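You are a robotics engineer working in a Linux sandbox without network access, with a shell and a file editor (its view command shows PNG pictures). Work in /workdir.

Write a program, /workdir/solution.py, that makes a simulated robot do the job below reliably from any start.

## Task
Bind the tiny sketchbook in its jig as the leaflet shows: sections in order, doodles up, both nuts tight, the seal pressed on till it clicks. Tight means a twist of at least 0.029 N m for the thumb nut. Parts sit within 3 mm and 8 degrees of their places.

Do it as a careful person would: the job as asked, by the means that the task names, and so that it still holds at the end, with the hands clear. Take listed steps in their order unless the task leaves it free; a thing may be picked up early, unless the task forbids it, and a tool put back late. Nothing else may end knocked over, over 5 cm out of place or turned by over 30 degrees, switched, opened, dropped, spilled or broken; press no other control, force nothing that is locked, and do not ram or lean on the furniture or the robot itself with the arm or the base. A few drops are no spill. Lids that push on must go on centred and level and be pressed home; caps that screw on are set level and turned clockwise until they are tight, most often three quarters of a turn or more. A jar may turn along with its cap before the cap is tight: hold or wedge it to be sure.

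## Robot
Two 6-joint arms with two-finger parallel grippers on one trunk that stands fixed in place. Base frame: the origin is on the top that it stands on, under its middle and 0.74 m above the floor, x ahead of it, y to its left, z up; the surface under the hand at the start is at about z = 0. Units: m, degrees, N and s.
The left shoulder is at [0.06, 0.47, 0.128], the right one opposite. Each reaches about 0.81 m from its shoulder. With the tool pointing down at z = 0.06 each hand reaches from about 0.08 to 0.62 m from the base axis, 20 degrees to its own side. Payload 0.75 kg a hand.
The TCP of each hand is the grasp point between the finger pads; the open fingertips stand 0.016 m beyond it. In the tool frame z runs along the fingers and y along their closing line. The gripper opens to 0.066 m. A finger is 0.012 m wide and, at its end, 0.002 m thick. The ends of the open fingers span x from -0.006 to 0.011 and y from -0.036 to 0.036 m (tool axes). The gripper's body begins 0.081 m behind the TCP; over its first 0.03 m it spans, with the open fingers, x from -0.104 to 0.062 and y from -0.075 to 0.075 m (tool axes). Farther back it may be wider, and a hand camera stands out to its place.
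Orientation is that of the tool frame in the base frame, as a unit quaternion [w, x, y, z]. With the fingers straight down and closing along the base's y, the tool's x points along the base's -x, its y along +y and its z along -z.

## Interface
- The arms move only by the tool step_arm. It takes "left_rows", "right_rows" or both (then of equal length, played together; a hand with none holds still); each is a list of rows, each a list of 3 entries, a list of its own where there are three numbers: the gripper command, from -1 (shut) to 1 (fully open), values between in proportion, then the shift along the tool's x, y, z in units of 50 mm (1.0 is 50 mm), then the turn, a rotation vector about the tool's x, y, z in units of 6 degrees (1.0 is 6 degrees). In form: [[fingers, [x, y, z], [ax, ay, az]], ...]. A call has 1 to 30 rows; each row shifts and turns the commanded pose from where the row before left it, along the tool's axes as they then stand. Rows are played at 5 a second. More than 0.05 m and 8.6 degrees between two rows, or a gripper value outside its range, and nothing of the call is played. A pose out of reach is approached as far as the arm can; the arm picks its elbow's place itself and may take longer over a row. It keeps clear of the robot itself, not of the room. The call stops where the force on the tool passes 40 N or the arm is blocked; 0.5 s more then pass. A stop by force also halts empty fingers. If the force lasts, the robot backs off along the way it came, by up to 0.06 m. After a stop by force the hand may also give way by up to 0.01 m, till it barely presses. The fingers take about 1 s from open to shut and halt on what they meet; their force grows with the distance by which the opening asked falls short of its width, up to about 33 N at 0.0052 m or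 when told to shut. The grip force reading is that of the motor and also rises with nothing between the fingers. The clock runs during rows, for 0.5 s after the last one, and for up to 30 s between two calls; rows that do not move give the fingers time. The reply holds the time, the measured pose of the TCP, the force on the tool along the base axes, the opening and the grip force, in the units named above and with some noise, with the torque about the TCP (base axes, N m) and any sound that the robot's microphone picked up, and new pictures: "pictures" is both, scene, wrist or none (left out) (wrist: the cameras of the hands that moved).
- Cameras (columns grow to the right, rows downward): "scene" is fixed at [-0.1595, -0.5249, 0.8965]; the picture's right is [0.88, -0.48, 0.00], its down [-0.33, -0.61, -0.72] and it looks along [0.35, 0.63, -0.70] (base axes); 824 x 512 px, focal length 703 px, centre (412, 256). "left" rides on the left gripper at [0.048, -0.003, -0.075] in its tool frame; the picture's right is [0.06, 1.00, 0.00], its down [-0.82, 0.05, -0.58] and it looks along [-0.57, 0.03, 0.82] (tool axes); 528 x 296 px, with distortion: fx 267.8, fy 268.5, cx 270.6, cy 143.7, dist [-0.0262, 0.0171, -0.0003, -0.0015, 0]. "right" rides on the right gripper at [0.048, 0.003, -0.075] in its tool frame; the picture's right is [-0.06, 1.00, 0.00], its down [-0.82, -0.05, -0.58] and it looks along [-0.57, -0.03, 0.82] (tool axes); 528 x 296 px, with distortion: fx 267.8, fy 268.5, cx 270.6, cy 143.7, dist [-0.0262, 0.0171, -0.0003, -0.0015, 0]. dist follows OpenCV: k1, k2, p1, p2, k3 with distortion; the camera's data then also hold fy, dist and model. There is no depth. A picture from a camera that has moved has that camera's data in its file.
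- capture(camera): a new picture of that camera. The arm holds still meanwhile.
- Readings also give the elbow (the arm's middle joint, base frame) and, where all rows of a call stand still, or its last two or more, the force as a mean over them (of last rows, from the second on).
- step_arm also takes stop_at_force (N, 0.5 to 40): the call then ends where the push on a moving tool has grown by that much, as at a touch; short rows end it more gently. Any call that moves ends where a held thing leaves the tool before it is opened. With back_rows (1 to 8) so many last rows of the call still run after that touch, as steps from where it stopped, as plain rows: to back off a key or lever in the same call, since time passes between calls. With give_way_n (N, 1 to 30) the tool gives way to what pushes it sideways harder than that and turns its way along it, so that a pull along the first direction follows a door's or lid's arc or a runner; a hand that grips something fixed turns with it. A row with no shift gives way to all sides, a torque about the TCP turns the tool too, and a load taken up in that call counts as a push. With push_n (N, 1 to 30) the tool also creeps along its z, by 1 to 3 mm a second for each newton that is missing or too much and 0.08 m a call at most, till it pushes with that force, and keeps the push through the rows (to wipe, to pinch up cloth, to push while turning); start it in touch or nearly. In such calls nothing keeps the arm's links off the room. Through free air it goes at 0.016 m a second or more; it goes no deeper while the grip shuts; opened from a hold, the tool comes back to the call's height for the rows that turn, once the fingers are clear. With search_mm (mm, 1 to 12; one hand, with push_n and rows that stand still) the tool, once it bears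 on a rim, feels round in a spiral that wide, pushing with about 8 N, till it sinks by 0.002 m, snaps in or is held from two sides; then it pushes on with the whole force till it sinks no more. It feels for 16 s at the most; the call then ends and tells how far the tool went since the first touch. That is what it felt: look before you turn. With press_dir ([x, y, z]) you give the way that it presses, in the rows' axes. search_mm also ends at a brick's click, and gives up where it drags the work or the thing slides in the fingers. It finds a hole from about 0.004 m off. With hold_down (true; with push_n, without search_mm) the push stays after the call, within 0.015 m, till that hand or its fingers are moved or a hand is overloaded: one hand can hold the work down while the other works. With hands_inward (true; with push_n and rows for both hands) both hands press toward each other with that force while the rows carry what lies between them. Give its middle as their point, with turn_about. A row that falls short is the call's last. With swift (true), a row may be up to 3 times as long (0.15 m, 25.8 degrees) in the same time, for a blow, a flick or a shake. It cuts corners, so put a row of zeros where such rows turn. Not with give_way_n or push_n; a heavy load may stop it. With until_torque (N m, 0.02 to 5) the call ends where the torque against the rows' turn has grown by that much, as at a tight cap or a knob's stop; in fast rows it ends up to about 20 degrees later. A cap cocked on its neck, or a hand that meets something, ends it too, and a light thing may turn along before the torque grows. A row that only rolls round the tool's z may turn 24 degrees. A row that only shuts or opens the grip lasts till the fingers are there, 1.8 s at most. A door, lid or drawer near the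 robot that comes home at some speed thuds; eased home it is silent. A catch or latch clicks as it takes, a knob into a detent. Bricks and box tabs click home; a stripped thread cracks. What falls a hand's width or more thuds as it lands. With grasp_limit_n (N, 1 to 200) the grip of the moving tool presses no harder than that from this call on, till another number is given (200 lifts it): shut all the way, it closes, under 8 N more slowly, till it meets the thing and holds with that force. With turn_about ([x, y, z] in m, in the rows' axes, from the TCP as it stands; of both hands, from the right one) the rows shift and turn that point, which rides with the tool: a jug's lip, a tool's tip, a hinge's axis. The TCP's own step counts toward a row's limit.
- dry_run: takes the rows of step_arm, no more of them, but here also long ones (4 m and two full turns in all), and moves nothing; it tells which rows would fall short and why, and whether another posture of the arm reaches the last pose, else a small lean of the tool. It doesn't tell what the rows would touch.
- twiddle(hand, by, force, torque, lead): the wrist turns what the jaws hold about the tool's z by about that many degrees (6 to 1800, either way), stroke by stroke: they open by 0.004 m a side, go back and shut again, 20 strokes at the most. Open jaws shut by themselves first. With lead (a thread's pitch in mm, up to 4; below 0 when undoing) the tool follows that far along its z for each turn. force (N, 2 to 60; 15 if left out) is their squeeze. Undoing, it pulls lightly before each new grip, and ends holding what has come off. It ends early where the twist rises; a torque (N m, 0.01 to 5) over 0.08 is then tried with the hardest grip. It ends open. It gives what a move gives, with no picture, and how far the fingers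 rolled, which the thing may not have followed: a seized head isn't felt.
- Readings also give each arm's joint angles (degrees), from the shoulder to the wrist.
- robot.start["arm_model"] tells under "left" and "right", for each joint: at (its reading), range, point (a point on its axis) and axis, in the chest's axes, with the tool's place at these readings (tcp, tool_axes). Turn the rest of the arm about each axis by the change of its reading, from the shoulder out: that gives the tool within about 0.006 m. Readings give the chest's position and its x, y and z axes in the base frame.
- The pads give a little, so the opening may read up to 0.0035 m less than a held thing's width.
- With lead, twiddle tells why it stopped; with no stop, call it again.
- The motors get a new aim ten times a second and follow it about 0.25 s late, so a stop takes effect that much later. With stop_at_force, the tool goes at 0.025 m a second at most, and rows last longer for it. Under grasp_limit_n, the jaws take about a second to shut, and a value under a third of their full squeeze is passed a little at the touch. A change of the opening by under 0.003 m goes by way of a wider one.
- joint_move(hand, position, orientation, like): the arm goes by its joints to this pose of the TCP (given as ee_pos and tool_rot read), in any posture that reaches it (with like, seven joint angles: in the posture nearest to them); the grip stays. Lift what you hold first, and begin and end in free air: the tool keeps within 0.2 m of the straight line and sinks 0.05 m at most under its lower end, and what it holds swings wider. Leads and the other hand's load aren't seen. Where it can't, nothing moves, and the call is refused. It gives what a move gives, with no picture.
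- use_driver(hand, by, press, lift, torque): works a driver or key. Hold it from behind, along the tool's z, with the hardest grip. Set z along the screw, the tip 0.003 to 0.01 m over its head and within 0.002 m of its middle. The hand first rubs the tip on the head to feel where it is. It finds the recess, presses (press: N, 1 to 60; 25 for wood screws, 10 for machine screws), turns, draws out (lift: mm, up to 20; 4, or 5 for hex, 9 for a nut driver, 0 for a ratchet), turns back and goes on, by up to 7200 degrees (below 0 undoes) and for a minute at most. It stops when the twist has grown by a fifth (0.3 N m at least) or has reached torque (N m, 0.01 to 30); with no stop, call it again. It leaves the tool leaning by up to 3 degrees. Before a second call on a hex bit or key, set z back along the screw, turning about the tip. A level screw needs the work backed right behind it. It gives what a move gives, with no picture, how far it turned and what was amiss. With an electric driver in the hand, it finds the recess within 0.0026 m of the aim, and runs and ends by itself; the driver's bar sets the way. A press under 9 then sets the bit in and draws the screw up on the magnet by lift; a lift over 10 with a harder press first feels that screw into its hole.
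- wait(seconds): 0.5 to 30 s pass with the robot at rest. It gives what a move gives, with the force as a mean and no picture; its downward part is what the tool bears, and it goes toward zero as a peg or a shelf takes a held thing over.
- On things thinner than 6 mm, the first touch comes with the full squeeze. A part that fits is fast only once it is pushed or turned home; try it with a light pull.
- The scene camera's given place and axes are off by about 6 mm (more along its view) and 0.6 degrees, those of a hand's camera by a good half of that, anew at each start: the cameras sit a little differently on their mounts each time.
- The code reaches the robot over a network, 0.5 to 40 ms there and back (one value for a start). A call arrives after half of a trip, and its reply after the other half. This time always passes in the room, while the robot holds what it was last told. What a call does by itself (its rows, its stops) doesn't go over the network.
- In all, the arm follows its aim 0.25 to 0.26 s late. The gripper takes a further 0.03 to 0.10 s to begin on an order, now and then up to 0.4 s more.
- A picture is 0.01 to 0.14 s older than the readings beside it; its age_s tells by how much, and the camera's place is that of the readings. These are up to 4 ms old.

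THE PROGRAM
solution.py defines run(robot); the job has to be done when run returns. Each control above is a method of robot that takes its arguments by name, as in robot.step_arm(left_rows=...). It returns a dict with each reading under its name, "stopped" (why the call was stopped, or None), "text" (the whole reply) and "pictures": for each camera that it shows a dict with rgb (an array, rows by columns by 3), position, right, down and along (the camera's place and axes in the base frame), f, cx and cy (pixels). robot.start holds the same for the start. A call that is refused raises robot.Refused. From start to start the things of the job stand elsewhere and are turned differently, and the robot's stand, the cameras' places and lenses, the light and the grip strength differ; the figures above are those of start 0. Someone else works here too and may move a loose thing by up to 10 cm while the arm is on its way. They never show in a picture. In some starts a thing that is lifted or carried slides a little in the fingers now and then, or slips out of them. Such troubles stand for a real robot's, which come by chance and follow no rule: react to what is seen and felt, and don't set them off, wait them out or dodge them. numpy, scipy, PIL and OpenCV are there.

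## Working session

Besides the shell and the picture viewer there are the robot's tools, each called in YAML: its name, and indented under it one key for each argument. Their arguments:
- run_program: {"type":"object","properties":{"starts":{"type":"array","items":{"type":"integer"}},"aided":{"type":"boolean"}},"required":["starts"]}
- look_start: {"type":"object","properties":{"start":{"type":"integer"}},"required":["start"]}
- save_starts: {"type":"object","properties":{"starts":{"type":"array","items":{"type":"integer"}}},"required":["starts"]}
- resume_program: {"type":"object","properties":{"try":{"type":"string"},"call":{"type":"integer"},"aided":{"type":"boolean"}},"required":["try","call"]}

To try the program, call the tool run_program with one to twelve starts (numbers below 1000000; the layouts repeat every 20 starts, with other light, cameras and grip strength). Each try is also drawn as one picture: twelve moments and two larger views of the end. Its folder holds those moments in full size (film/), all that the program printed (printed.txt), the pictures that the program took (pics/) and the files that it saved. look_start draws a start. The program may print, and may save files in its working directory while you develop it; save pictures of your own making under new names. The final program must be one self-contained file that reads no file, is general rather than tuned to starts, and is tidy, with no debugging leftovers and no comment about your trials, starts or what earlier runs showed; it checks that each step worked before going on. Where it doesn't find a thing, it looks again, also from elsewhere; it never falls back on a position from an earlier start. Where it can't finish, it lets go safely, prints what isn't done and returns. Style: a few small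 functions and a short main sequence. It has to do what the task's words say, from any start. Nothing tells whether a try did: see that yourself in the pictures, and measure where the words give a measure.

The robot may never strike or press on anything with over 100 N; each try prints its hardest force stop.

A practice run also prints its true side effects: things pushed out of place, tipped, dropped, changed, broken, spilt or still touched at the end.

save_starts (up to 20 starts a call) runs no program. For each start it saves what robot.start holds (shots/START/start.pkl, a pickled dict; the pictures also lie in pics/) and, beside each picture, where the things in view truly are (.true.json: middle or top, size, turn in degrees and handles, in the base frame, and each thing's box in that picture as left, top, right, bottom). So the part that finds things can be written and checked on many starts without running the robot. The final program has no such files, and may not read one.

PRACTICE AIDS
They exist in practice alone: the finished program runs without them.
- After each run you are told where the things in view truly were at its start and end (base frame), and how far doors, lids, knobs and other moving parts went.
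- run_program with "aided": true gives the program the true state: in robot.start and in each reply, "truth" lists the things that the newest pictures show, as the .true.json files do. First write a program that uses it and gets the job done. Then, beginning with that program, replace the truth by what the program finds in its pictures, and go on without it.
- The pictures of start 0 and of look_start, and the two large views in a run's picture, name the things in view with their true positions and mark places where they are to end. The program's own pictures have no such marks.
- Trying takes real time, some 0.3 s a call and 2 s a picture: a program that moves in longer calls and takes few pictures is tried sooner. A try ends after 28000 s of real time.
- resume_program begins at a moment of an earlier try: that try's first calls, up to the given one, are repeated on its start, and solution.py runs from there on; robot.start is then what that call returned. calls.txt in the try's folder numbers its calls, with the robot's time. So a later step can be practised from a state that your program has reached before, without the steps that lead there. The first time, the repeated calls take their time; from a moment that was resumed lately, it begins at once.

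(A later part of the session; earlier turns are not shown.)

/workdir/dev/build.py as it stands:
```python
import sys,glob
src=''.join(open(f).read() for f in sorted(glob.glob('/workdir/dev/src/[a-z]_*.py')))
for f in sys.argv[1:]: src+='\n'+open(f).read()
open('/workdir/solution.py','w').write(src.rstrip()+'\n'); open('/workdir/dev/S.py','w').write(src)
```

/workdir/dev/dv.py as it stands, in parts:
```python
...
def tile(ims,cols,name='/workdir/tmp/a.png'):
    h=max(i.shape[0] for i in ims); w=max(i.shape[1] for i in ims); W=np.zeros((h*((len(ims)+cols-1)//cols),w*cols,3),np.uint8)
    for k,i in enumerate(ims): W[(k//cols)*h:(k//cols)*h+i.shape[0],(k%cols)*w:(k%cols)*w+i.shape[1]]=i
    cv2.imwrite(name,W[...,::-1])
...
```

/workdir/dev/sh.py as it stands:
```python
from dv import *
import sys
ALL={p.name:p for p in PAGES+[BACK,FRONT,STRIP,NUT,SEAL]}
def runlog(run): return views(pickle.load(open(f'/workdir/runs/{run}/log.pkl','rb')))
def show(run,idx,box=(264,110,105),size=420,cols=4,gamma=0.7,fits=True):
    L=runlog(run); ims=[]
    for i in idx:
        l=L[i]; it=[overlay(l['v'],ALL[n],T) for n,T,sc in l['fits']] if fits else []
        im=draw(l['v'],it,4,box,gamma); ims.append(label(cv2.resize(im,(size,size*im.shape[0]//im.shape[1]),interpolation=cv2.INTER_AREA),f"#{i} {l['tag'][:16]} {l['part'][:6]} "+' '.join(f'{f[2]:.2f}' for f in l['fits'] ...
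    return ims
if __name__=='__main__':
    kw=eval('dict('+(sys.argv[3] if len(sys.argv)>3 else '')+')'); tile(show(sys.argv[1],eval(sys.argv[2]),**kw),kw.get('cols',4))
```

run_program:
  starts: [128,129,130,131,132,133,134,135,136,137,138,139]

```text
start 128: the program ran to its end; ended at 1386 s after 805 calls; force stops 0; side effects: none; picture: runs/034_start128/film.png
truly, at the start (base frame, m): back cover middle [0.237, 0.484, 0.028], turned 61.0 degrees; page section middle [0.34, 0.425, 0.016], turned -90.0 degrees; page section middle [0.263, -0.176, 0.016], turned -96.0 degrees; page section middle [0.255, 0.499, 0.024], turned -91.0 degrees; page section middle [0.272, -0.099, 0.016], turned -96.0 degrees; page section middle [0.34, 0.347, 0.016], turned -90.0 degrees; page section middle [0.256, 0.347, 0.016], turned -90.0 degrees; page section middle [0.281, -0.021, 0.016], turned -96.0 degrees; front cover middle [0.364, -0.031, 0.018], turned -96.0 degrees; spine strip middle [0.347, -0.186, 0.017], turned -96.0 degrees; thumb nut middle [0.434, -0.057, 0.017], turned -96.0 degrees; thumb nut middle [0.427, -0.116, 0.017], turned -96.0 degrees; round seal middle [0.42, -0.176, 0.016], turned -96.0 degrees; yellow t-shirt middle [0.311, -0.429, 0.037], its own corners (two of the hem, then the upper outer ends) [[0.23, -0.384, 0.002], [0.398, -0.36, 0.012], [0.376, -0.414, 0.001], [0.276, -0.43, 0.001]], the middle of its top edge [0.398, -0.489, 0.006], 19% lying open; binding parts board middle [0.33, 0.425, 0.008], turned -90.0 degrees; binding jig middle [0.31, 0.15, 0.02], turned -90.0 degrees
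truly, at the end (base frame, m): back cover middle [0.311, 0.149, 0.049], turned -90.0 degrees; page section middle [0.31, 0.15, 0.039], turned -90.0 degrees; page section middle [0.311, 0.15, 0.04], turned -90.0 degrees; page section middle [0.31, 0.15, 0.042], turned -90.0 degrees; page section middle [0.31, 0.15, 0.044], turned -90.0 degrees; page section middle [0.311, 0.15, 0.045], turned -90.0 degrees; page section middle [0.31, 0.15, 0.047], turned -90.0 degrees; front cover middle [0.311, 0.149, 0.053], turned -90.0 degrees; spine strip middle [0.311, 0.166, 0.053], turned 90.0 degrees; thumb nut middle [0.295, 0.166, 0.059], turned 7.0 degrees; thumb nut middle [0.327, 0.166, 0.059], turned 69.0 degrees; round seal middle [0.311, 0.141, 0.056], turned 82.0 degrees; binding jig middle [0.31, 0.15, 0.02], turned -90.0 degrees; binding parts board middle [0.345, -0.107, 0.008], turned -96.0 degrees; yellow t-shirt middle [0.311, -0.429, 0.037], its own corners (two of the hem, then the upper outer ends) [[0.23, -0.384, 0.002], [0.398, -0.36, 0.012], [0.376, -0.414, 0.001], [0.276, -0.43, 0.001]], the middle of its top edge [0.398, -0.489, 0.006], 19% lying open; binding parts board middle [0.33, 0.425, 0.008], turned -90.0 degrees

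start 129: the program ran to its end; ended at 1229 s after 703 calls; force stops 0; side effects: none; picture: runs/034_start129/film.png
truly, at the start (base frame, m): back cover middle [0.377, 0.292, 0.013], turned -116.0 degrees; page section middle [0.311, 0.487, 0.016], turned -91.0 degrees; page section middle [0.256, -0.148, 0.016], turned -85.0 degrees; page section middle [0.229, 0.566, 0.016], turned -91.0 degrees; page section middle [0.25, -0.07, 0.016], turned -85.0 degrees; page section middle [0.31, 0.409, 0.016], turned -91.0 degrees; page section middle [0.226, 0.41, 0.016], turned -91.0 degrees; page section middle [0.244, 0.007, 0.016], turned -85.0 degrees; front cover middle [0.327, 0.014, 0.018], turned -85.0 degrees; spine strip middle [0.34, -0.141, 0.017], turned -85.0 degrees; thumb nut middle [0.405, -0.058, 0.017], turned -85.0 degrees; round seal middle [0.41, -0.118, 0.016], turned -85.0 degrees; yellow t-shirt middle [0.261, -0.379, 0.037], its own corners (two of the hem, then the upper outer ends) [[0.18, -0.334, 0.002], [0.348, -0.31, 0.012], [0.326, -0.364, 0.001], [0.226, -0.38, 0.001]], the middle of its top edge [0.348, -0.439, 0.006], 19% lying open; binding parts board middle [0.301, 0.487, 0.008], turned -91.0 degrees; binding leaflet middle [0.57, 0.215, 0.133], turned -90.0 degrees; binding jig middle [0.26, 0.2, 0.02], turned -90.0 degrees
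truly, at the end (base frame, m): back cover middle [0.261, 0.199, 0.049], turned -90.0 degrees; page section middle [0.26, 0.2, 0.039], turned -91.0 degrees; page section middle [0.261, 0.2, 0.04], turned -91.0 degrees; page section middle [0.261, 0.2, 0.042], turned -90.0 degrees; page section middle [0.261, 0.2, 0.044], turned -90.0 degrees; page section middle [0.26, 0.2, 0.045], turned -91.0 degrees; page section middle [0.26, 0.2, 0.047], turned -91.0 degrees; front cover middle [0.261, 0.2, 0.053], turned -89.0 degrees; spine strip middle [0.261, 0.216, 0.053], turned -90.0 degrees; thumb nut middle [0.277, 0.216, 0.059], turned 52.0 degrees; thumb nut middle [0.245, 0.216, 0.059], turned 9.0 degrees; round seal middle [0.261, 0.192, 0.056], turned 93.0 degrees; binding jig middle [0.26, 0.2, 0.02], turned -90.0 degrees; yellow t-shirt middle [0.261, -0.379, 0.037], its own corners (two of the hem, then the upper outer ends) [[0.18, -0.334, 0.002], [0.348, -0.31, 0.012], [0.326, -0.364, 0.001], [0.226, -0.38, 0.001]], the middle of its top edge [0.348, -0.439, 0.006], 19% lying open; binding parts board middle [0.324, -0.064, 0.008], turned -85.0 degrees; binding leaflet middle [0.57, 0.215, 0.133], turned -90.0 degrees

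start 130: the program ran to its end; ended at 1358 s after 786 calls; force stops 0; side effects: none; picture: runs/034_start130/film.png
truly, at the start (base frame, m): back cover middle [0.232, 0.516, 0.023], turned 104.0 degrees; page section middle [0.348, 0.397, 0.016], turned -90.0 degrees; page section middle [0.286, -0.172, 0.016], turned -97.0 degrees; page section middle [0.265, 0.476, 0.016], turned -90.0 degrees; page section middle [0.296, -0.095, 0.016], turned -97.0 degrees; page section middle [0.348, 0.319, 0.016], turned -90.0 degrees; page section middle [0.264, 0.32, 0.016], turned -90.0 degrees; page section middle [0.305, -0.017, 0.016], turned -97.0 degrees; spine strip middle [0.37, -0.182, 0.017], turned -97.0 degrees; thumb nut middle [0.451, -0.113, 0.017], turned -97.0 degrees; round seal middle [0.444, -0.173, 0.016], turned -97.0 degrees; yellow t-shirt middle [0.311, -0.429, 0.037], its own corners (two of the hem, then the upper outer ends) [[0.23, -0.384, 0.002], [0.398, -0.36, 0.012], [0.376, -0.414, 0.001], [0.276, -0.43, 0.001]], the middle of its top edge [0.398, -0.489, 0.006], 19% lying open; binding parts board middle [0.338, 0.397, 0.008], turned -90.0 degrees; binding jig middle [0.31, 0.15, 0.02], turned -90.0 degrees; binding parts board middle [0.369, -0.104, 0.008], turned -97.0 degrees
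truly, at the end (base frame, m): back cover middle [0.311, 0.149, 0.049], turned -90.0 degrees; page section middle [0.311, 0.149, 0.039], turned -90.0 degrees; page section middle [0.31, 0.149, 0.04], turned -90.0 degrees; page section middle [0.311, 0.149, 0.042], turned -90.0 degrees; page section middle [0.31, 0.149, 0.044], turned -90.0 degrees; page section middle [0.31, 0.15, 0.045], turned -90.0 degrees; front cover middle [0.311, 0.149, 0.053], turned -90.0 degrees; spine strip middle [0.311, 0.166, 0.053], turned 90.0 degrees; thumb nut middle [0.295, 0.166, 0.059], turned 23.0 degrees; thumb nut middle [0.327, 0.166, 0.059], turned 46.0 degrees; round seal middle [0.311, 0.141, 0.056], turned 79.0 degrees; binding jig middle [0.31, 0.15, 0.02], turned -90.0 degrees; binding parts board middle [0.369, -0.104, 0.008], turned -97.0 degrees; yellow t-shirt middle [0.311, -0.429, 0.037], its own corners (two of the hem, then the upper outer ends) [[0.23, -0.384, 0.002], [0.398, -0.36, 0.012], [0.376, -0.414, 0.001], [0.276, -0.43, 0.001]], the middle of its top edge [0.398, -0.489, 0.006], 19% lying open; binding parts board middle [0.338, 0.397, 0.008], turned -90.0 degrees; binding leaflet middle [0.621, 0.153, 0.133], turned -91.0 degrees
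front cover: a move of the left arm ended early (stopped in row 6 (left hand): the held thing left the tool; the commanded pose is now the measured one)

start 131: the program ran to its end; ended at 1311 s after 738 calls; force stops 0; side effects: none; picture: runs/034_start131/film.png
truly, at the start (base frame, m): back cover middle [0.323, 0.235, 0.024], turned -121.0 degrees; page section middle [0.368, 0.359, 0.016], turned -85.0 degrees; page section middle [0.293, -0.239, 0.016], turned -92.0 degrees; page section middle [0.278, 0.43, 0.016], turned -85.0 degrees; page section middle [0.295, -0.161, 0.016], turned -92.0 degrees; page section middle [0.374, 0.281, 0.016], turned -85.0 degrees; page section middle [0.29, 0.274, 0.018], turned -85.0 degrees; page section middle [0.298, -0.083, 0.016], turned -92.0 degrees; front cover middle [0.382, -0.086, 0.018], turned -92.0 degrees; spine strip middle [0.377, -0.242, 0.017], turned -92.0 degrees; thumb nut middle [0.453, -0.107, 0.017], turned -92.0 degrees; thumb nut middle [0.451, -0.167, 0.017], turned -92.0 degrees; binding jig middle [0.31, 0.1, 0.02], turned -90.0 degrees; binding parts board middle [0.369, -0.164, 0.008], turned -92.0 degrees; binding parts board middle [0.358, 0.358, 0.008], turned -85.0 degrees; binding leaflet middle [0.615, 0.089, 0.133], turned -89.0 degrees
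truly, at the end (base frame, m): back cover middle [0.31, 0.099, 0.049], turned -90.0 degrees; page section middle [0.31, 0.1, 0.039], turned -90.0 degrees; page section middle [0.31, 0.1, 0.04], turned -90.0 degrees; page section middle [0.31, 0.1, 0.042], turned -90.0 degrees; page section middle [0.31, 0.1, 0.044], turned -90.0 degrees; front cover middle [0.31, 0.1, 0.053], turned -90.0 degrees; spine strip middle [0.31, 0.116, 0.053], turned -90.0 degrees; thumb nut middle [0.294, 0.116, 0.059], turned 31.0 degrees; thumb nut middle [0.326, 0.116, 0.059], turned 15.0 degrees; round seal middle [0.31, 0.092, 0.056], turned 87.0 degrees; binding jig middle [0.31, 0.1, 0.02], turned -90.0 degrees; binding parts board middle [0.369, -0.164, 0.008], turned -92.0 degrees; yellow t-shirt middle [0.311, -0.479, 0.037], its own corners (two of the hem, then the upper outer ends) [[0.23, -0.434, 0.002], [0.398, -0.41, 0.012], [0.376, -0.464, 0.001], [0.276, -0.48, 0.001]], the middle of its top edge [0.398, -0.539, 0.006], 19% lying open; binding parts board middle [0.358, 0.358, 0.008], turned -85.0 degrees; binding leaflet middle [0.615, 0.089, 0.133], turned -89.0 degrees

start 132: the program ran to its end; ended at 1253 s after 711 calls; force stops 0; side effects: none; picture: runs/034_start132/film.png
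truly, at the start (base frame, m): back cover middle [0.24, 0.279, 0.019], turned -171.0 degrees; page section middle [0.365, 0.352, 0.016], turned -85.0 degrees; page section middle [0.247, -0.242, 0.016], turned -90.0 degrees; page section middle [0.274, 0.422, 0.016], turned -85.0 degrees; page section middle [0.246, -0.164, 0.016], turned -90.0 degrees; page section middle [0.372, 0.274, 0.016], turned -85.0 degrees; page section middle [0.286, 0.266, 0.016], turned -83.0 degrees; page section middle [0.246, -0.086, 0.016], turned -90.0 degrees; front cover middle [0.33, -0.085, 0.018], turned -90.0 degrees; spine strip middle [0.331, -0.241, 0.017], turned -90.0 degrees; thumb nut middle [0.402, -0.103, 0.017], turned -90.0 degrees; thumb nut middle [0.402, -0.163, 0.017], turned -90.0 degrees; round seal middle [0.403, -0.223, 0.016], turned -90.0 degrees; binding jig middle [0.31, 0.1, 0.02], turned -90.0 degrees; binding parts board middle [0.32, -0.163, 0.008], turned -90.0 degrees; binding parts board middle [0.355, 0.351, 0.008], turned -85.0 degrees
truly, at the end (base frame, m): back cover middle [0.31, 0.1, 0.049], turned -90.0 degrees; page section middle [0.311, 0.1, 0.039], turned -90.0 degrees; page section middle [0.31, 0.1, 0.04], turned -90.0 degrees; page section middle [0.31, 0.1, 0.042], turned -90.0 degrees; page section middle [0.31, 0.1, 0.044], turned -90.0 degrees; page section middle [0.31, 0.1, 0.045], turned -90.0 degrees; front cover middle [0.31, 0.1, 0.053], turned -90.0 degrees; spine strip middle [0.31, 0.117, 0.053], turned -90.0 degrees; thumb nut middle [0.327, 0.116, 0.059], turned 42.0 degrees; thumb nut middle [0.295, 0.116, 0.059], turned 10.0 degrees; round seal middle [0.31, 0.092, 0.056], turned 88.0 degrees; binding jig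 middle [0.31, 0.1, 0.02], turned -90.0 degrees; binding parts board middle [0.32, -0.163, 0.008], turned -90.0 degrees; binding parts board middle [0.355, 0.351, 0.008], turned -85.0 degrees; yellow t-shirt middle [0.311, -0.479, 0.037], its own corners (two of the hem, then the upper outer ends) [[0.23, -0.434, 0.002], [0.398, -0.41, 0.012], [0.376, -0.464, 0.001], [0.276, -0.48, 0.001]], the middle of its top edge [0.398, -0.539, 0.006], 19% lying open; binding leaflet middle [0.609, 0.053, 0.133], turned -88.0 degrees

start 133: the program ran to its end; ended at 1365 s after 825 calls; force stops 0; side effects: none; picture: runs/034_start133/film.png
truly, at the start (base frame, m): back cover middle [0.204, 0.151, 0.013], turned -56.0 degrees; page section middle [0.367, 0.355, 0.016], turned -88.0 degrees; page section middle [0.267, -0.214, 0.016], turned -89.0 degrees; page section middle [0.281, 0.431, 0.016], turned -88.0 degrees; page section middle [0.265, -0.136, 0.016], turned -89.0 degrees; page section middle [0.369, 0.277, 0.016], turned -88.0 degrees; page section middle [0.285, 0.275, 0.016], turned -88.0 degrees; page section middle [0.264, -0.058, 0.016], turned -89.0 degrees; front cover middle [0.348, -0.056, 0.018], turned -89.0 degrees; spine strip middle [0.351, -0.212, 0.017], turned -89.0 degrees; thumb nut middle [0.42, -0.072, 0.017], turned -89.0 degrees; thumb nut middle [0.421, -0.132, 0.017], turned -89.0 degrees; round seal middle [0.423, -0.192, 0.016], turned -89.0 degrees; binding parts board middle [0.339, -0.134, 0.008], turned -89.0 degrees; binding parts board middle [0.357, 0.355, 0.008], turned -88.0 degrees; binding jig middle [0.31, 0.1, 0.02], turned -90.0 degrees
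truly, at the end (base frame, m): back cover middle [0.31, 0.1, 0.049], turned -90.0 degrees; page section middle [0.31, 0.101, 0.039], turned -90.0 degrees; page section middle [0.31, 0.1, 0.04], turned -89.0 degrees; page section middle [0.31, 0.1, 0.042], turned -89.0 degrees; page section middle [0.31, 0.1, 0.044], turned -89.0 degrees; page section middle [0.31, 0.1, 0.045], turned -89.0 degrees; front cover middle [0.31, 0.1, 0.053], turned -89.0 degrees; spine strip middle [0.31, 0.116, 0.053], turned -90.0 degrees; thumb nut middle [0.294, 0.116, 0.059], turned 25.0 degrees; thumb nut middle [0.326, 0.116, 0.059], turned 45.0 degrees; round seal middle [0.31, 0.092, 0.056], turned 89.0 degrees; binding jig middle [0.31, 0.1, 0.02], turned -90.0 degrees; binding parts board middle [0.339, -0.134, 0.008], turned -89.0 degrees; binding parts board middle [0.357, 0.355, 0.008], turned -88.0 degrees; yellow t-shirt middle [0.311, -0.479, 0.037], its own corners (two of the hem, then the upper outer ends) [[0.23, -0.434, 0.002], [0.398, -0.409, 0.012], [0.376, -0.464, 0.001], [0.276, -0.479, 0.001]], the middle of its top edge [0.398, -0.539, 0.006], 19% lying open; binding leaflet middle [0.604, 0.098, 0.133], turned -88.0 degrees

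start 134: the program ran to its end; ended at 1355 s after 789 calls; force stops 0; side effects: none; picture: runs/034_start134/film.png
truly, at the start (base frame, m): back cover middle [0.308, 0.446, 0.025], turned -147.0 degrees; page section middle [0.348, 0.425, 0.021], turned -86.0 degrees; page section middle [0.275, -0.157, 0.016], turned -90.0 degrees; page section middle [0.258, 0.495, 0.016], turned -85.0 degrees; page section middle [0.276, -0.079, 0.016], turned -90.0 degrees; page section middle [0.355, 0.346, 0.016], turned -85.0 degrees; page section middle [0.272, 0.339, 0.016], turned -85.0 degrees; page section middle [0.277, -0.001, 0.016], turned -90.0 degrees; front cover middle [0.361, -0.002, 0.018], turned -90.0 degrees; spine strip middle [0.359, -0.158, 0.017], turned -90.0 degrees; thumb nut middle [0.432, -0.021, 0.017], turned -90.0 degrees; thumb nut middle [0.432, -0.081, 0.017], turned -90.0 degrees; round seal middle [0.431, -0.141, 0.016], turned -90.0 degrees; yellow t-shirt middle [0.311, -0.429, 0.037], its own corners (two of the hem, then the upper outer ends) [[0.23, -0.384, 0.002], [0.398, -0.36, 0.012], [0.376, -0.414, 0.001], [0.276, -0.43, 0.001]], the middle of its top edge [0.398, -0.489, 0.006], 19% lying open; binding parts board middle [0.339, 0.423, 0.008], turned -85.0 degrees; binding jig middle [0.31, 0.15, 0.02], turned -90.0 degrees
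truly, at the end (base frame, m): back cover middle [0.311, 0.149, 0.049], turned -90.0 degrees; page section middle [0.31, 0.15, 0.039], turned -92.0 degrees; page section middle [0.31, 0.15, 0.04], turned -92.0 degrees; page section middle [0.31, 0.15, 0.042], turned -92.0 degrees; page section middle [0.31, 0.15, 0.044], turned -92.0 degrees; page section middle [0.311, 0.15, 0.045], turned -91.0 degrees; front cover middle [0.31, 0.149, 0.053], turned -91.0 degrees; spine strip middle [0.311, 0.166, 0.053], turned -92.0 degrees; thumb nut middle [0.327, 0.166, 0.059], turned -60.0 degrees; thumb nut middle [0.295, 0.166, 0.059], turned 26.0 degrees; round seal middle [0.309, 0.141, 0.056], turned 88.0 degrees; binding jig middle [0.31, 0.15, 0.02], turned -90.0 degrees; binding parts board middle [0.35, -0.08, 0.008], turned -90.0 degrees; yellow t-shirt middle [0.311, -0.429, 0.037], its own corners (two of the hem, then the upper outer ends) [[0.23, -0.384, 0.002], [0.398, -0.36, 0.012], [0.376, -0.414, 0.001], [0.276, -0.43, 0.001]], the middle of its top edge [0.398, -0.489, 0.006], 19% lying open; binding parts board middle [0.339, 0.423, 0.008], turned -85.0 degrees; binding leaflet middle [0.616, 0.237, 0.133], turned -92.0 degrees
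thumb nut: the fingers closed on something else or on nothing

start 135: the program ran to its end; ended at 1413 s after 782 calls; force stops 0; side effects: none; picture: runs/034_start135/film.png
truly, at the start (base frame, m): back cover middle [0.232, 0.405, 0.022], turned -16.0 degrees; page section middle [0.355, 0.424, 0.016], turned -94.0 degrees; page section middle [0.267, -0.172, 0.016], turned -86.0 degrees; page section middle [0.277, 0.508, 0.016], turned -94.0 degrees; page section middle [0.261, -0.094, 0.016], turned -86.0 degrees; page section middle [0.349, 0.346, 0.016], turned -94.0 degrees; page section middle [0.266, 0.352, 0.016], turned -93.0 degrees; page section middle [0.256, -0.016, 0.016], turned -86.0 degrees; front cover middle [0.34, -0.01, 0.018], turned -86.0 degrees; spine strip middle [0.351, -0.166, 0.017], turned -86.0 degrees; thumb nut middle [0.413, -0.023, 0.017], turned -86.0 degrees; thumb nut middle [0.417, -0.083, 0.017], turned -86.0 degrees; round seal middle [0.421, -0.143, 0.016], turned -86.0 degrees; yellow t-shirt middle [0.311, -0.429, 0.037], its own corners (two of the hem, then the upper outer ends) [[0.23, -0.384, 0.002], [0.398, -0.36, 0.012], [0.376, -0.414, 0.001], [0.276, -0.43, 0.001]], the middle of its top edge [0.398, -0.489, 0.006], 19% lying open; binding parts board middle [0.345, 0.425, 0.008], turned -94.0 degrees; binding jig middle [0.31, 0.15, 0.02], turned -90.0 degrees
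truly, at the end (base frame, m): back cover middle [0.31, 0.149, 0.049], turned -90.0 degrees; page section middle [0.31, 0.15, 0.039], turned -90.0 degrees; page section middle [0.31, 0.15, 0.04], turned -90.0 degrees; page section middle [0.31, 0.15, 0.042], turned -90.0 degrees; page section middle [0.31, 0.15, 0.044], turned -90.0 degrees; page section middle [0.31, 0.15, 0.045], turned -90.0 degrees; page section middle [0.31, 0.15, 0.047], turned -91.0 degrees; front cover middle [0.31, 0.149, 0.053], turned -90.0 degrees; spine strip middle [0.31, 0.166, 0.053], turned -90.0 degrees; thumb nut middle [0.326, 0.166, 0.059], turned 60.0 degrees; thumb nut middle [0.294, 0.166, 0.059], turned 56.0 degrees; round seal middle [0.31, 0.141, 0.056], turned 95.0 degrees; binding jig middle [0.31, 0.15, 0.02], turned -90.0 degrees; binding parts board middle [0.335, -0.089, 0.008], turned -86.0 degrees; yellow t-shirt middle [0.311, -0.429, 0.037], its own corners (two of the hem, then the upper outer ends) [[0.23, -0.384, 0.002], [0.398, -0.36, 0.012], [0.376, -0.414, 0.001], [0.276, -0.43, 0.001]], the middle of its top edge [0.398, -0.489, 0.006], 19% lying open; binding leaflet middle [0.593, 0.097, 0.133], turned -90.0 degrees

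start 136: the program ran to its end; ended at 1274 s after 734 calls; force stops 0; side effects: none; picture: runs/034_start136/film.png
truly, at the start (base frame, m): back cover middle [0.383, 0.408, 0.025], turned -8.0 degrees; page section middle [0.347, 0.408, 0.02], turned -97.0 degrees; page section middle [0.263, -0.148, 0.016], turned -96.0 degrees; page section middle [0.271, 0.495, 0.016], turned -97.0 degrees; page section middle [0.271, -0.07, 0.016], turned -96.0 degrees; page section middle [0.337, 0.331, 0.016], turned -97.0 degrees; page section middle [0.253, 0.34, 0.016], turned -97.0 degrees; page section middle [0.279, 0.007, 0.016], turned -96.0 degrees; front cover middle [0.362, -0.001, 0.018], turned -96.0 degrees; spine strip middle [0.347, -0.156, 0.017], turned -96.0 degrees; thumb nut middle [0.432, -0.026, 0.017], turned -96.0 degrees; thumb nut middle [0.426, -0.086, 0.017], turned -96.0 degrees; round seal middle [0.42, -0.146, 0.016], turned -96.0 degrees; yellow t-shirt middle [0.311, -0.429, 0.037], its own corners (two of the hem, then the upper outer ends) [[0.23, -0.384, 0.002], [0.398, -0.36, 0.012], [0.376, -0.414, 0.001], [0.276, -0.43, 0.001]], the middle of its top edge [0.398, -0.489, 0.006], 19% lying open; binding parts board middle [0.336, 0.409, 0.008], turned -97.0 degrees; binding jig middle [0.31, 0.15, 0.02], turned -90.0 degrees
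truly, at the end (base frame, m): back cover middle [0.31, 0.149, 0.049], turned -90.0 degrees; page section middle [0.311, 0.15, 0.039], turned -89.0 degrees; page section middle [0.311, 0.15, 0.04], turned -89.0 degrees; page section middle [0.311, 0.15, 0.042], turned -89.0 degrees; page section middle [0.31, 0.15, 0.044], turned -91.0 degrees; page section middle [0.311, 0.15, 0.045], turned -91.0 degrees; front cover middle [0.31, 0.15, 0.053], turned -91.0 degrees; spine strip middle [0.311, 0.166, 0.053], turned 90.0 degrees; thumb nut middle [0.294, 0.166, 0.059], turned 22.0 degrees; thumb nut middle [0.326, 0.166, 0.059], turned 26.0 degrees; round seal middle [0.31, 0.142, 0.056], turned 82.0 degrees; binding jig middle [0.31, 0.15, 0.02], turned -90.0 degrees; binding parts board middle [0.344, -0.078, 0.008], turned -96.0 degrees; yellow t-shirt middle [0.311, -0.429, 0.037], its own corners (two of the hem, then the upper outer ends) [[0.23, -0.384, 0.002], [0.398, -0.36, 0.012], [0.376, -0.414, 0.001], [0.276, -0.43, 0.001]], the middle of its top edge [0.398, -0.489, 0.006], 19% lying open; binding leaflet middle [0.591, 0.195, 0.133], turned -89.0 degrees; binding parts board middle [0.336, 0.409, 0.008], turned -97.0 degrees

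start 137: the program ran to its end; ended at 1240 s after 686 calls; force stops 0; side effects: none; picture: runs/034_start137/film.png
truly, at the start (base frame, m): back cover middle [0.234, 0.262, 0.026], turned -92.0 degrees; page section middle [0.351, 0.363, 0.016], turned -90.0 degrees; page section middle [0.3, -0.256, 0.016], turned -81.0 degrees; page section middle [0.267, 0.441, 0.016], turned -90.0 degrees; page section middle [0.288, -0.179, 0.016], turned -81.0 degrees; page section middle [0.352, 0.285, 0.016], turned -90.0 degrees; page section middle [0.267, 0.284, 0.021], turned -90.0 degrees; page section middle [0.275, -0.102, 0.016], turned -81.0 degrees; front cover middle [0.358, -0.089, 0.018], turned -81.0 degrees; spine strip middle [0.383, -0.243, 0.017], turned -81.0 degrees; thumb nut middle [0.432, -0.095, 0.017], turned -81.0 degrees; thumb nut middle [0.442, -0.154, 0.017], turned -81.0 degrees; round seal middle [0.451, -0.214, 0.016], turned -81.0 degrees; binding parts board middle [0.361, -0.167, 0.008], turned -81.0 degrees; binding jig middle [0.31, 0.1, 0.02], turned -90.0 degrees; binding leaflet middle [0.62, 0.1, 0.133], turned -90.0 degrees
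truly, at the end (base frame, m): back cover middle [0.31, 0.099, 0.049], turned -90.0 degrees; page section middle [0.31, 0.1, 0.039], turned -90.0 degrees; page section middle [0.31, 0.1, 0.04], turned -90.0 degrees; page section middle [0.311, 0.1, 0.042], turned -90.0 degrees; page section middle [0.311, 0.1, 0.044], turned -90.0 degrees; page section middle [0.311, 0.1, 0.045], turned -90.0 degrees; page section middle [0.311, 0.1, 0.047], turned -90.0 degrees; front cover middle [0.31, 0.1, 0.053], turned -90.0 degrees; spine strip middle [0.311, 0.116, 0.053], turned -91.0 degrees; thumb nut middle [0.326, 0.116, 0.059], turned 60.0 degrees; thumb nut middle [0.294, 0.116, 0.059], turned 62.0 degrees; round seal middle [0.31, 0.092, 0.056], turned 99.0 degrees; binding jig middle [0.31, 0.1, 0.02], turned -90.0 degrees; binding parts board middle [0.361, -0.167, 0.008], turned -81.0 degrees; yellow t-shirt middle [0.311, -0.479, 0.037], its own corners (two of the hem, then the upper outer ends) [[0.23, -0.434, 0.002], [0.398, -0.41, 0.012], [0.376, -0.464, 0.001], [0.276, -0.48, 0.001]], the middle of its top edge [0.398, -0.539, 0.006], 19% lying open; binding parts board middle [0.341, 0.363, 0.008], turned -90.0 degrees

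start 138: the program ran to its end; ended at 1325 s after 783 calls; force stops 0; side effects: none; picture: runs/034_start138/film.png
truly, at the start (base frame, m): back cover middle [0.378, 0.444, 0.019], turned 164.0 degrees; page section middle [0.32, 0.482, 0.016], turned -87.0 degrees; page section middle [0.246, -0.186, 0.016], turned -80.0 degrees; page section middle [0.231, 0.555, 0.016], turned -87.0 degrees; page section middle [0.233, -0.109, 0.016], turned -80.0 degrees; page section middle [0.324, 0.404, 0.016], turned -87.0 degrees; page section middle [0.24, 0.399, 0.016], turned -87.0 degrees; page section middle [0.22, -0.032, 0.016], turned -80.0 degrees; front cover middle [0.303, -0.018, 0.018], turned -80.0 degrees; spine strip middle [0.329, -0.172, 0.017], turned -80.0 degrees; thumb nut middle [0.377, -0.024, 0.017], turned -80.0 degrees; thumb nut middle [0.387, -0.083, 0.017], turned -80.0 degrees; round seal middle [0.397, -0.143, 0.016], turned -80.0 degrees; yellow t-shirt middle [0.261, -0.379, 0.037], its own corners (two of the hem, then the upper outer ends) [[0.18, -0.334, 0.002], [0.348, -0.31, 0.012], [0.326, -0.364, 0.001], [0.226, -0.38, 0.001]], the middle of its top edge [0.348, -0.439, 0.006], 19% lying open; binding parts board middle [0.31, 0.481, 0.008], turned -87.0 degrees; binding jig middle [0.26, 0.2, 0.02], turned -90.0 degrees
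truly, at the end (base frame, m): back cover middle [0.261, 0.2, 0.049], turned -90.0 degrees; page section middle [0.262, 0.201, 0.039], turned -88.0 degrees; page section middle [0.261, 0.2, 0.04], turned -90.0 degrees; page section middle [0.261, 0.201, 0.042], turned -89.0 degrees; page section middle [0.261, 0.201, 0.044], turned -89.0 degrees; page section middle [0.261, 0.201, 0.045], turned -89.0 degrees; page section middle [0.261, 0.201, 0.047], turned -89.0 degrees; front cover middle [0.261, 0.2, 0.053], turned -90.0 degrees; spine strip middle [0.261, 0.217, 0.053], turned 90.0 degrees; thumb nut middle [0.277, 0.216, 0.059], turned 40.0 degrees; thumb nut middle [0.245, 0.216, 0.059], turned 75.0 degrees; round seal middle [0.261, 0.192, 0.056], turned 99.0 degrees; binding jig middle [0.26, 0.2, 0.02], turned -90.0 degrees; binding parts board middle [0.306, -0.097, 0.008], turned -80.0 degrees; yellow t-shirt middle [0.261, -0.379, 0.037], its own corners (two of the hem, then the upper outer ends) [[0.18, -0.334, 0.002], [0.348, -0.31, 0.012], [0.326, -0.364, 0.001], [0.226, -0.38, 0.001]], the middle of its top edge [0.348, -0.439, 0.006], 19% lying open; binding leaflet middle [0.569, 0.205, 0.133], turned -91.0 degrees

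start 139: the program ran to its end; ended at 1171 s after 665 calls; force stops 0; side effects: none; picture: runs/034_start139/film.png
truly, at the start (base frame, m): back cover middle [0.214, 0.231, 0.013], turned 87.0 degrees; page section middle [0.361, 0.405, 0.016], turned -93.0 degrees; page section middle [0.27, -0.158, 0.016], turned -88.0 degrees; page section middle [0.281, 0.487, 0.016], turned -93.0 degrees; page section middle [0.268, -0.08, 0.016], turned -88.0 degrees; page section middle [0.357, 0.327, 0.016], turned -93.0 degrees; page section middle [0.273, 0.331, 0.016], turned -93.0 degrees; page section middle [0.266, -0.003, 0.016], turned -88.0 degrees; front cover middle [0.35, 0.0, 0.018], turned -88.0 degrees; spine strip middle [0.354, -0.156, 0.017], turned -88.0 degrees; thumb nut middle [0.422, -0.016, 0.017], turned -88.0 degrees; thumb nut middle [0.424, -0.076, 0.017], turned -88.0 degrees; round seal middle [0.426, -0.136, 0.016], turned -88.0 degrees; binding parts board middle [0.342, -0.078, 0.008], turned -88.0 degrees; binding jig middle [0.31, 0.15, 0.02], turned -90.0 degrees; binding parts board middle [0.351, 0.405, 0.008], turned -93.0 degrees
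truly, at the end (base frame, m): back cover middle [0.31, 0.15, 0.049], turned -90.0 degrees; page section middle [0.31, 0.15, 0.039], turned -90.0 degrees; page section middle [0.311, 0.15, 0.04], turned -90.0 degrees; page section middle [0.311, 0.15, 0.042], turned -90.0 degrees; page section middle [0.311, 0.15, 0.044], turned -90.0 degrees; page section middle [0.311, 0.15, 0.045], turned -90.0 degrees; front cover middle [0.31, 0.15, 0.053], turned -90.0 degrees; spine strip middle [0.31, 0.167, 0.053], turned -90.0 degrees; thumb nut middle [0.326, 0.166, 0.059], turned 27.0 degrees; thumb nut middle [0.294, 0.166, 0.059], turned 30.0 degrees; round seal middle [0.31, 0.142, 0.056], turned 94.0 degrees; binding jig middle [0.31, 0.15, 0.02], turned -90.0 degrees; binding parts board middle [0.342, -0.078, 0.008], turned -88.0 degrees; yellow t-shirt middle [0.311, -0.429, 0.037], its own corners (two of the hem, then the upper outer ends) [[0.23, -0.384, 0.002], [0.398, -0.359, 0.012], [0.376, -0.414, 0.001], [0.276, -0.429, 0.001]], the middle of its top edge [0.398, -0.489, 0.006], 19% lying open; binding parts board middle [0.351, 0.405, 0.008], turned -93.0 degrees; binding leaflet middle [0.606, 0.17, 0.133], turned -91.0 degrees
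```

```bash
cd /workdir/runs; for r in 034*; do echo -n "$r: "; grep -B3 TIGHT $r/log.txt | grep "  r " | awk '{printf "%s%s ", $4, ($NF=="STOPPED"?"s":"")}'; grep "PUSH" $r/log.txt | awk '{printf "| %s %s ", $2,$3}'; grep -c "SOUND" $r/log.txt; done; grep -h SOUND 034*/log.txt | sort | uniq -c | sort -rn | cut -c1-140 | head; grep -B22 -A22 "TROUBLE" 034_start134/log.txt | grep -v "^  fit" | cut -c1-130
```

```text
034_start128: 0.13 0.1 0.14 0.08 0.19 0.25 | 3 True 1
034_start129: 0.09 0.13 0.11 0.09 0.12 0.17 | 3 True 1
034_start130: 0.11 0.17 0.12 0.15 0.09 0.13 | 3 True 1
034_start131: 0.12 0.14 0.17 0.07 0.14 0.2 | 3 True 1
034_start132: 0.05 0.12 0.18 0.09 0.13 0.17 | 3 True 1
034_start133: 0.12 0.16 0.12 0.02 0.16 0.18 | 3 True 1
034_start134: 0.07 0.13 0.23 0.07 0.14 0.14 | 3 True 1
034_start135: 0.1 0.06 0.21 0.1 0.13 0.17 | 3 True 1
034_start136: 0.1 0.19 0.2 -0.02 0.15 0.18 | 3 True 1
034_start137: 0.1 0.14 0.18 -0.04 0.14 0.18 | 3 True 1
034_start138: 0.05 0.15 0.17 0.11 0.11 0.19 | 3 True 1
034_start139: 0.11 0.08 0.18 0.03 0.16 0.14 | 3 True 1
     12   SOUND snap
  c349 move r to [415.8 -28.6  47.6] [   9.1  -15.7 -119.2] err [-1.5  2.4  4.9] [-0.1  0.5 -0.3] F [3.3 6.9 3.1] w 65.8
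#59 look right sight/locate/fetch thumb nut t=676
  spot thumb nut [439.1 -21.6   8.6] [-0.  0.  0.] score 0.95
  c352 move r to [425.8 -11.2  47.6] [   9.1  -15.7 -119.2] err [1.7 1.1 3. ] [-0.   0.2 -0.1] F [-10.7 -16.3  -2.5] w 65.8
#60 look right sight/locate/fetch thumb nut t=680
  spot thumb nut [438.8 -21.9   8.1] [0. 0. 0.] score 0.83
  sighted [439.  -22.1  12. ] [0. 0. 0.]
  c355 move r to [421.1 -31.2  49. ] [  -0.   -0. -150.] err [ 0.7 -0.3 -5.9] [ 0.4 -0.7 -0.1] F [-1.8 -2.2 -3.3] w 65.8
#61 look right sight/locate/fetch thumb nut t=684
  spot thumb nut [439.  -24.1  17.1] [0. 0. 0.] score 0.82
  c358 move r to [438.5 -21.2  49. ] [  -0.   -0. -150.] err [-0.6  0.4  5.3] [-0.1  0.3  0.3] F [-12.  -13.8  -2.1] w 65.8
#62 look right sight/locate/fetch thumb nut t=688
  spot thumb nut [438.  -21.8   8.4] [-0. -0.  0.] score 0.87
  sighted [439.1 -23.9  16. ] [0. 0. 0.]
  c361 fingers 26 -> 25.8 grip 0.0 z 49.2
  c362 move r to [437.1 -20.5  18. ] [  -0.   -0. -150.] err [-0.7  0.7 -6. ] [ 0.  -0.1  0.3] F [16.8 19.3 -0.2] w 25.8
  c378 settle err [0.1 0.3 1.2] [-0.   0.2  0.8]
  c379 fingers 0 -> 0.0 grip 1.5 z 21.3
TROUBLE the fingers closed on something else or on nothing
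  c381 fingers 12 -> 11.9 grip 0.1 z 23.1
  c382 move r to [437.5 -20.8  48.1] [   0.5    0.3 -149.2] err [-0.8 -0.4  1.9] [-0.   0.3  0. ] F [-14.3 -15.8  -3.7] w 11.9
  c383 move r to [428.2 -40.7  53. ] [  -0.   -0. -120.] err [ 0.5  0.5 -5. ] [-0.1 -0.7 -0.1] F [-7.1 -8.  -5.3] w 66.1
#63 look right sight/locate/fetch thumb nut t=719
  spot thumb nut [438.9 -19.8   8.7] [-0. -0. -0.] score 0.85
  c386 move r to [438.2 -23.4  53. ] [  -0.   -0. -120.] err [-2.8  0.9  3.3] [0.1 0.7 0.1] F [ 8.3 10.9  2.4] w 66.1
#64 look right sight/locate/fetch thumb nut t=722
  spot thumb nut [438.1 -20.4   6.3] [ 0. -0.  0.] score 0.94
  sighted [440.5 -22.1  14.5] [0. 0. 0.]
  c390 move r to [440.  -22.9  51.5] [  0.   0. -30.] err [-0.4  1.5  3.2] [ 0.1  0.  -0. ] F [ -9.9 -11.8  -1.7] w 66.1
#65 look right sight/locate/fetch thumb nut t=737
  spot thumb nut [439.2 -20.1  13. ] [ 0. -0. -0.] score 0.83
  c393 move r to [440.  -22.9  51.5] [  0.   0. -30.] err [ 0.2 -1.2 -3.9] [-0.3 -0.1  0.1] F [ 0.7  2.  -1.5] w 66.1
#66 look right sight/locate/fetch thumb nut t=740
  spot thumb nut [439.6 -19.8  13.1] [ 0. -0.  0.] score 0.84
  sighted [436.6 -23.9   0. ] [0. 0. 0.]
  c397 move r to [416.6 -22.9  37. ] [  0.   0. 180.] err [-0.7 -0.2  3.5] [-0.5  0.2  0.1] F [4.9 4.2 2.3] w 66.1
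#67 look right sight/locate/fetch thumb nut t=752
```

```bash
cd /workdir/dev; python - <<'E'
from sh import *
ims=[]
for r in ('034_start130','034_start134','034_start138'):
    L=runlog(r); idx=[i for i,l in enumerate(L) if l['tag'].startswith('inspect')]
    idx=idx[1:9]+idx[-1:]
    ims+=show(r,idx,box=(264,100,90),size=170,fits=False)
tile(ims,9)
E
```

```text
(no output)
```

View /workdir/tmp/a.png

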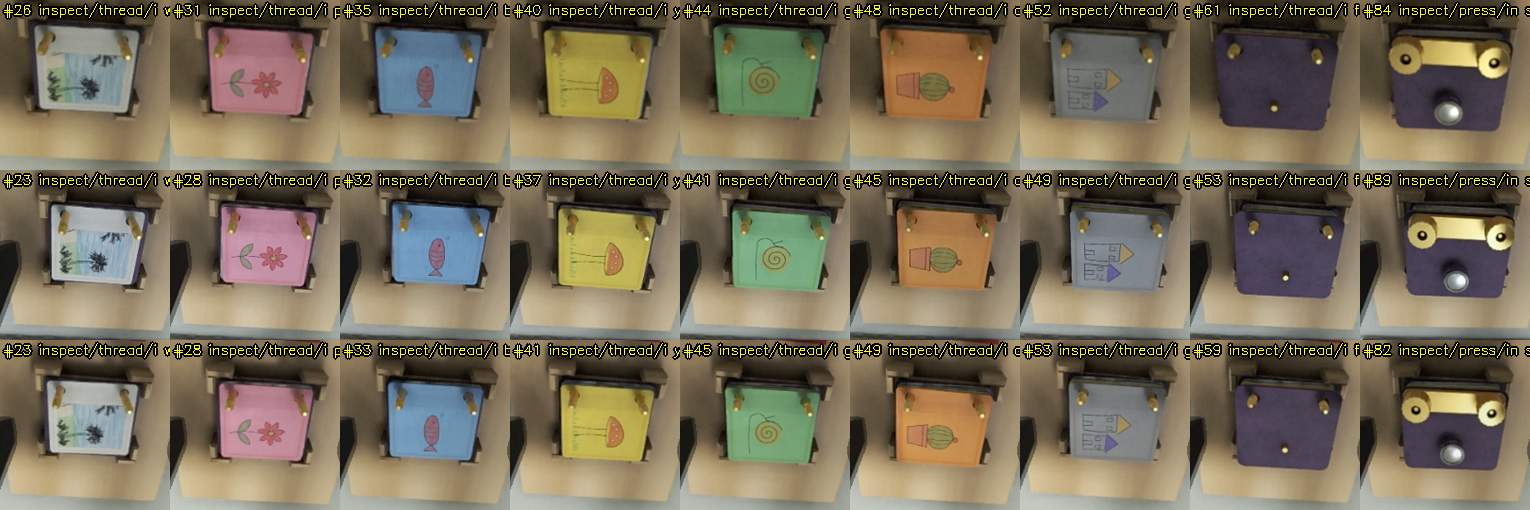

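```bash
cd /workdir/dev; diff -r src src_bak11 && echo same; python build.py; cd /workdir; wc solution.py; awk 'length>120' solution.py | wc -l; grep -n "open(\|pickle\|imwrite\|\.save\|truth\|import " solution.py
```

```text
same
 1414  9015 68194 solution.py
0
7:from contextlib import contextmanager, suppress
9:import cv2
10:import numpy as np
11:from scipy.optimize import least_squares
12:from scipy.spatial.transform import Rotation
```

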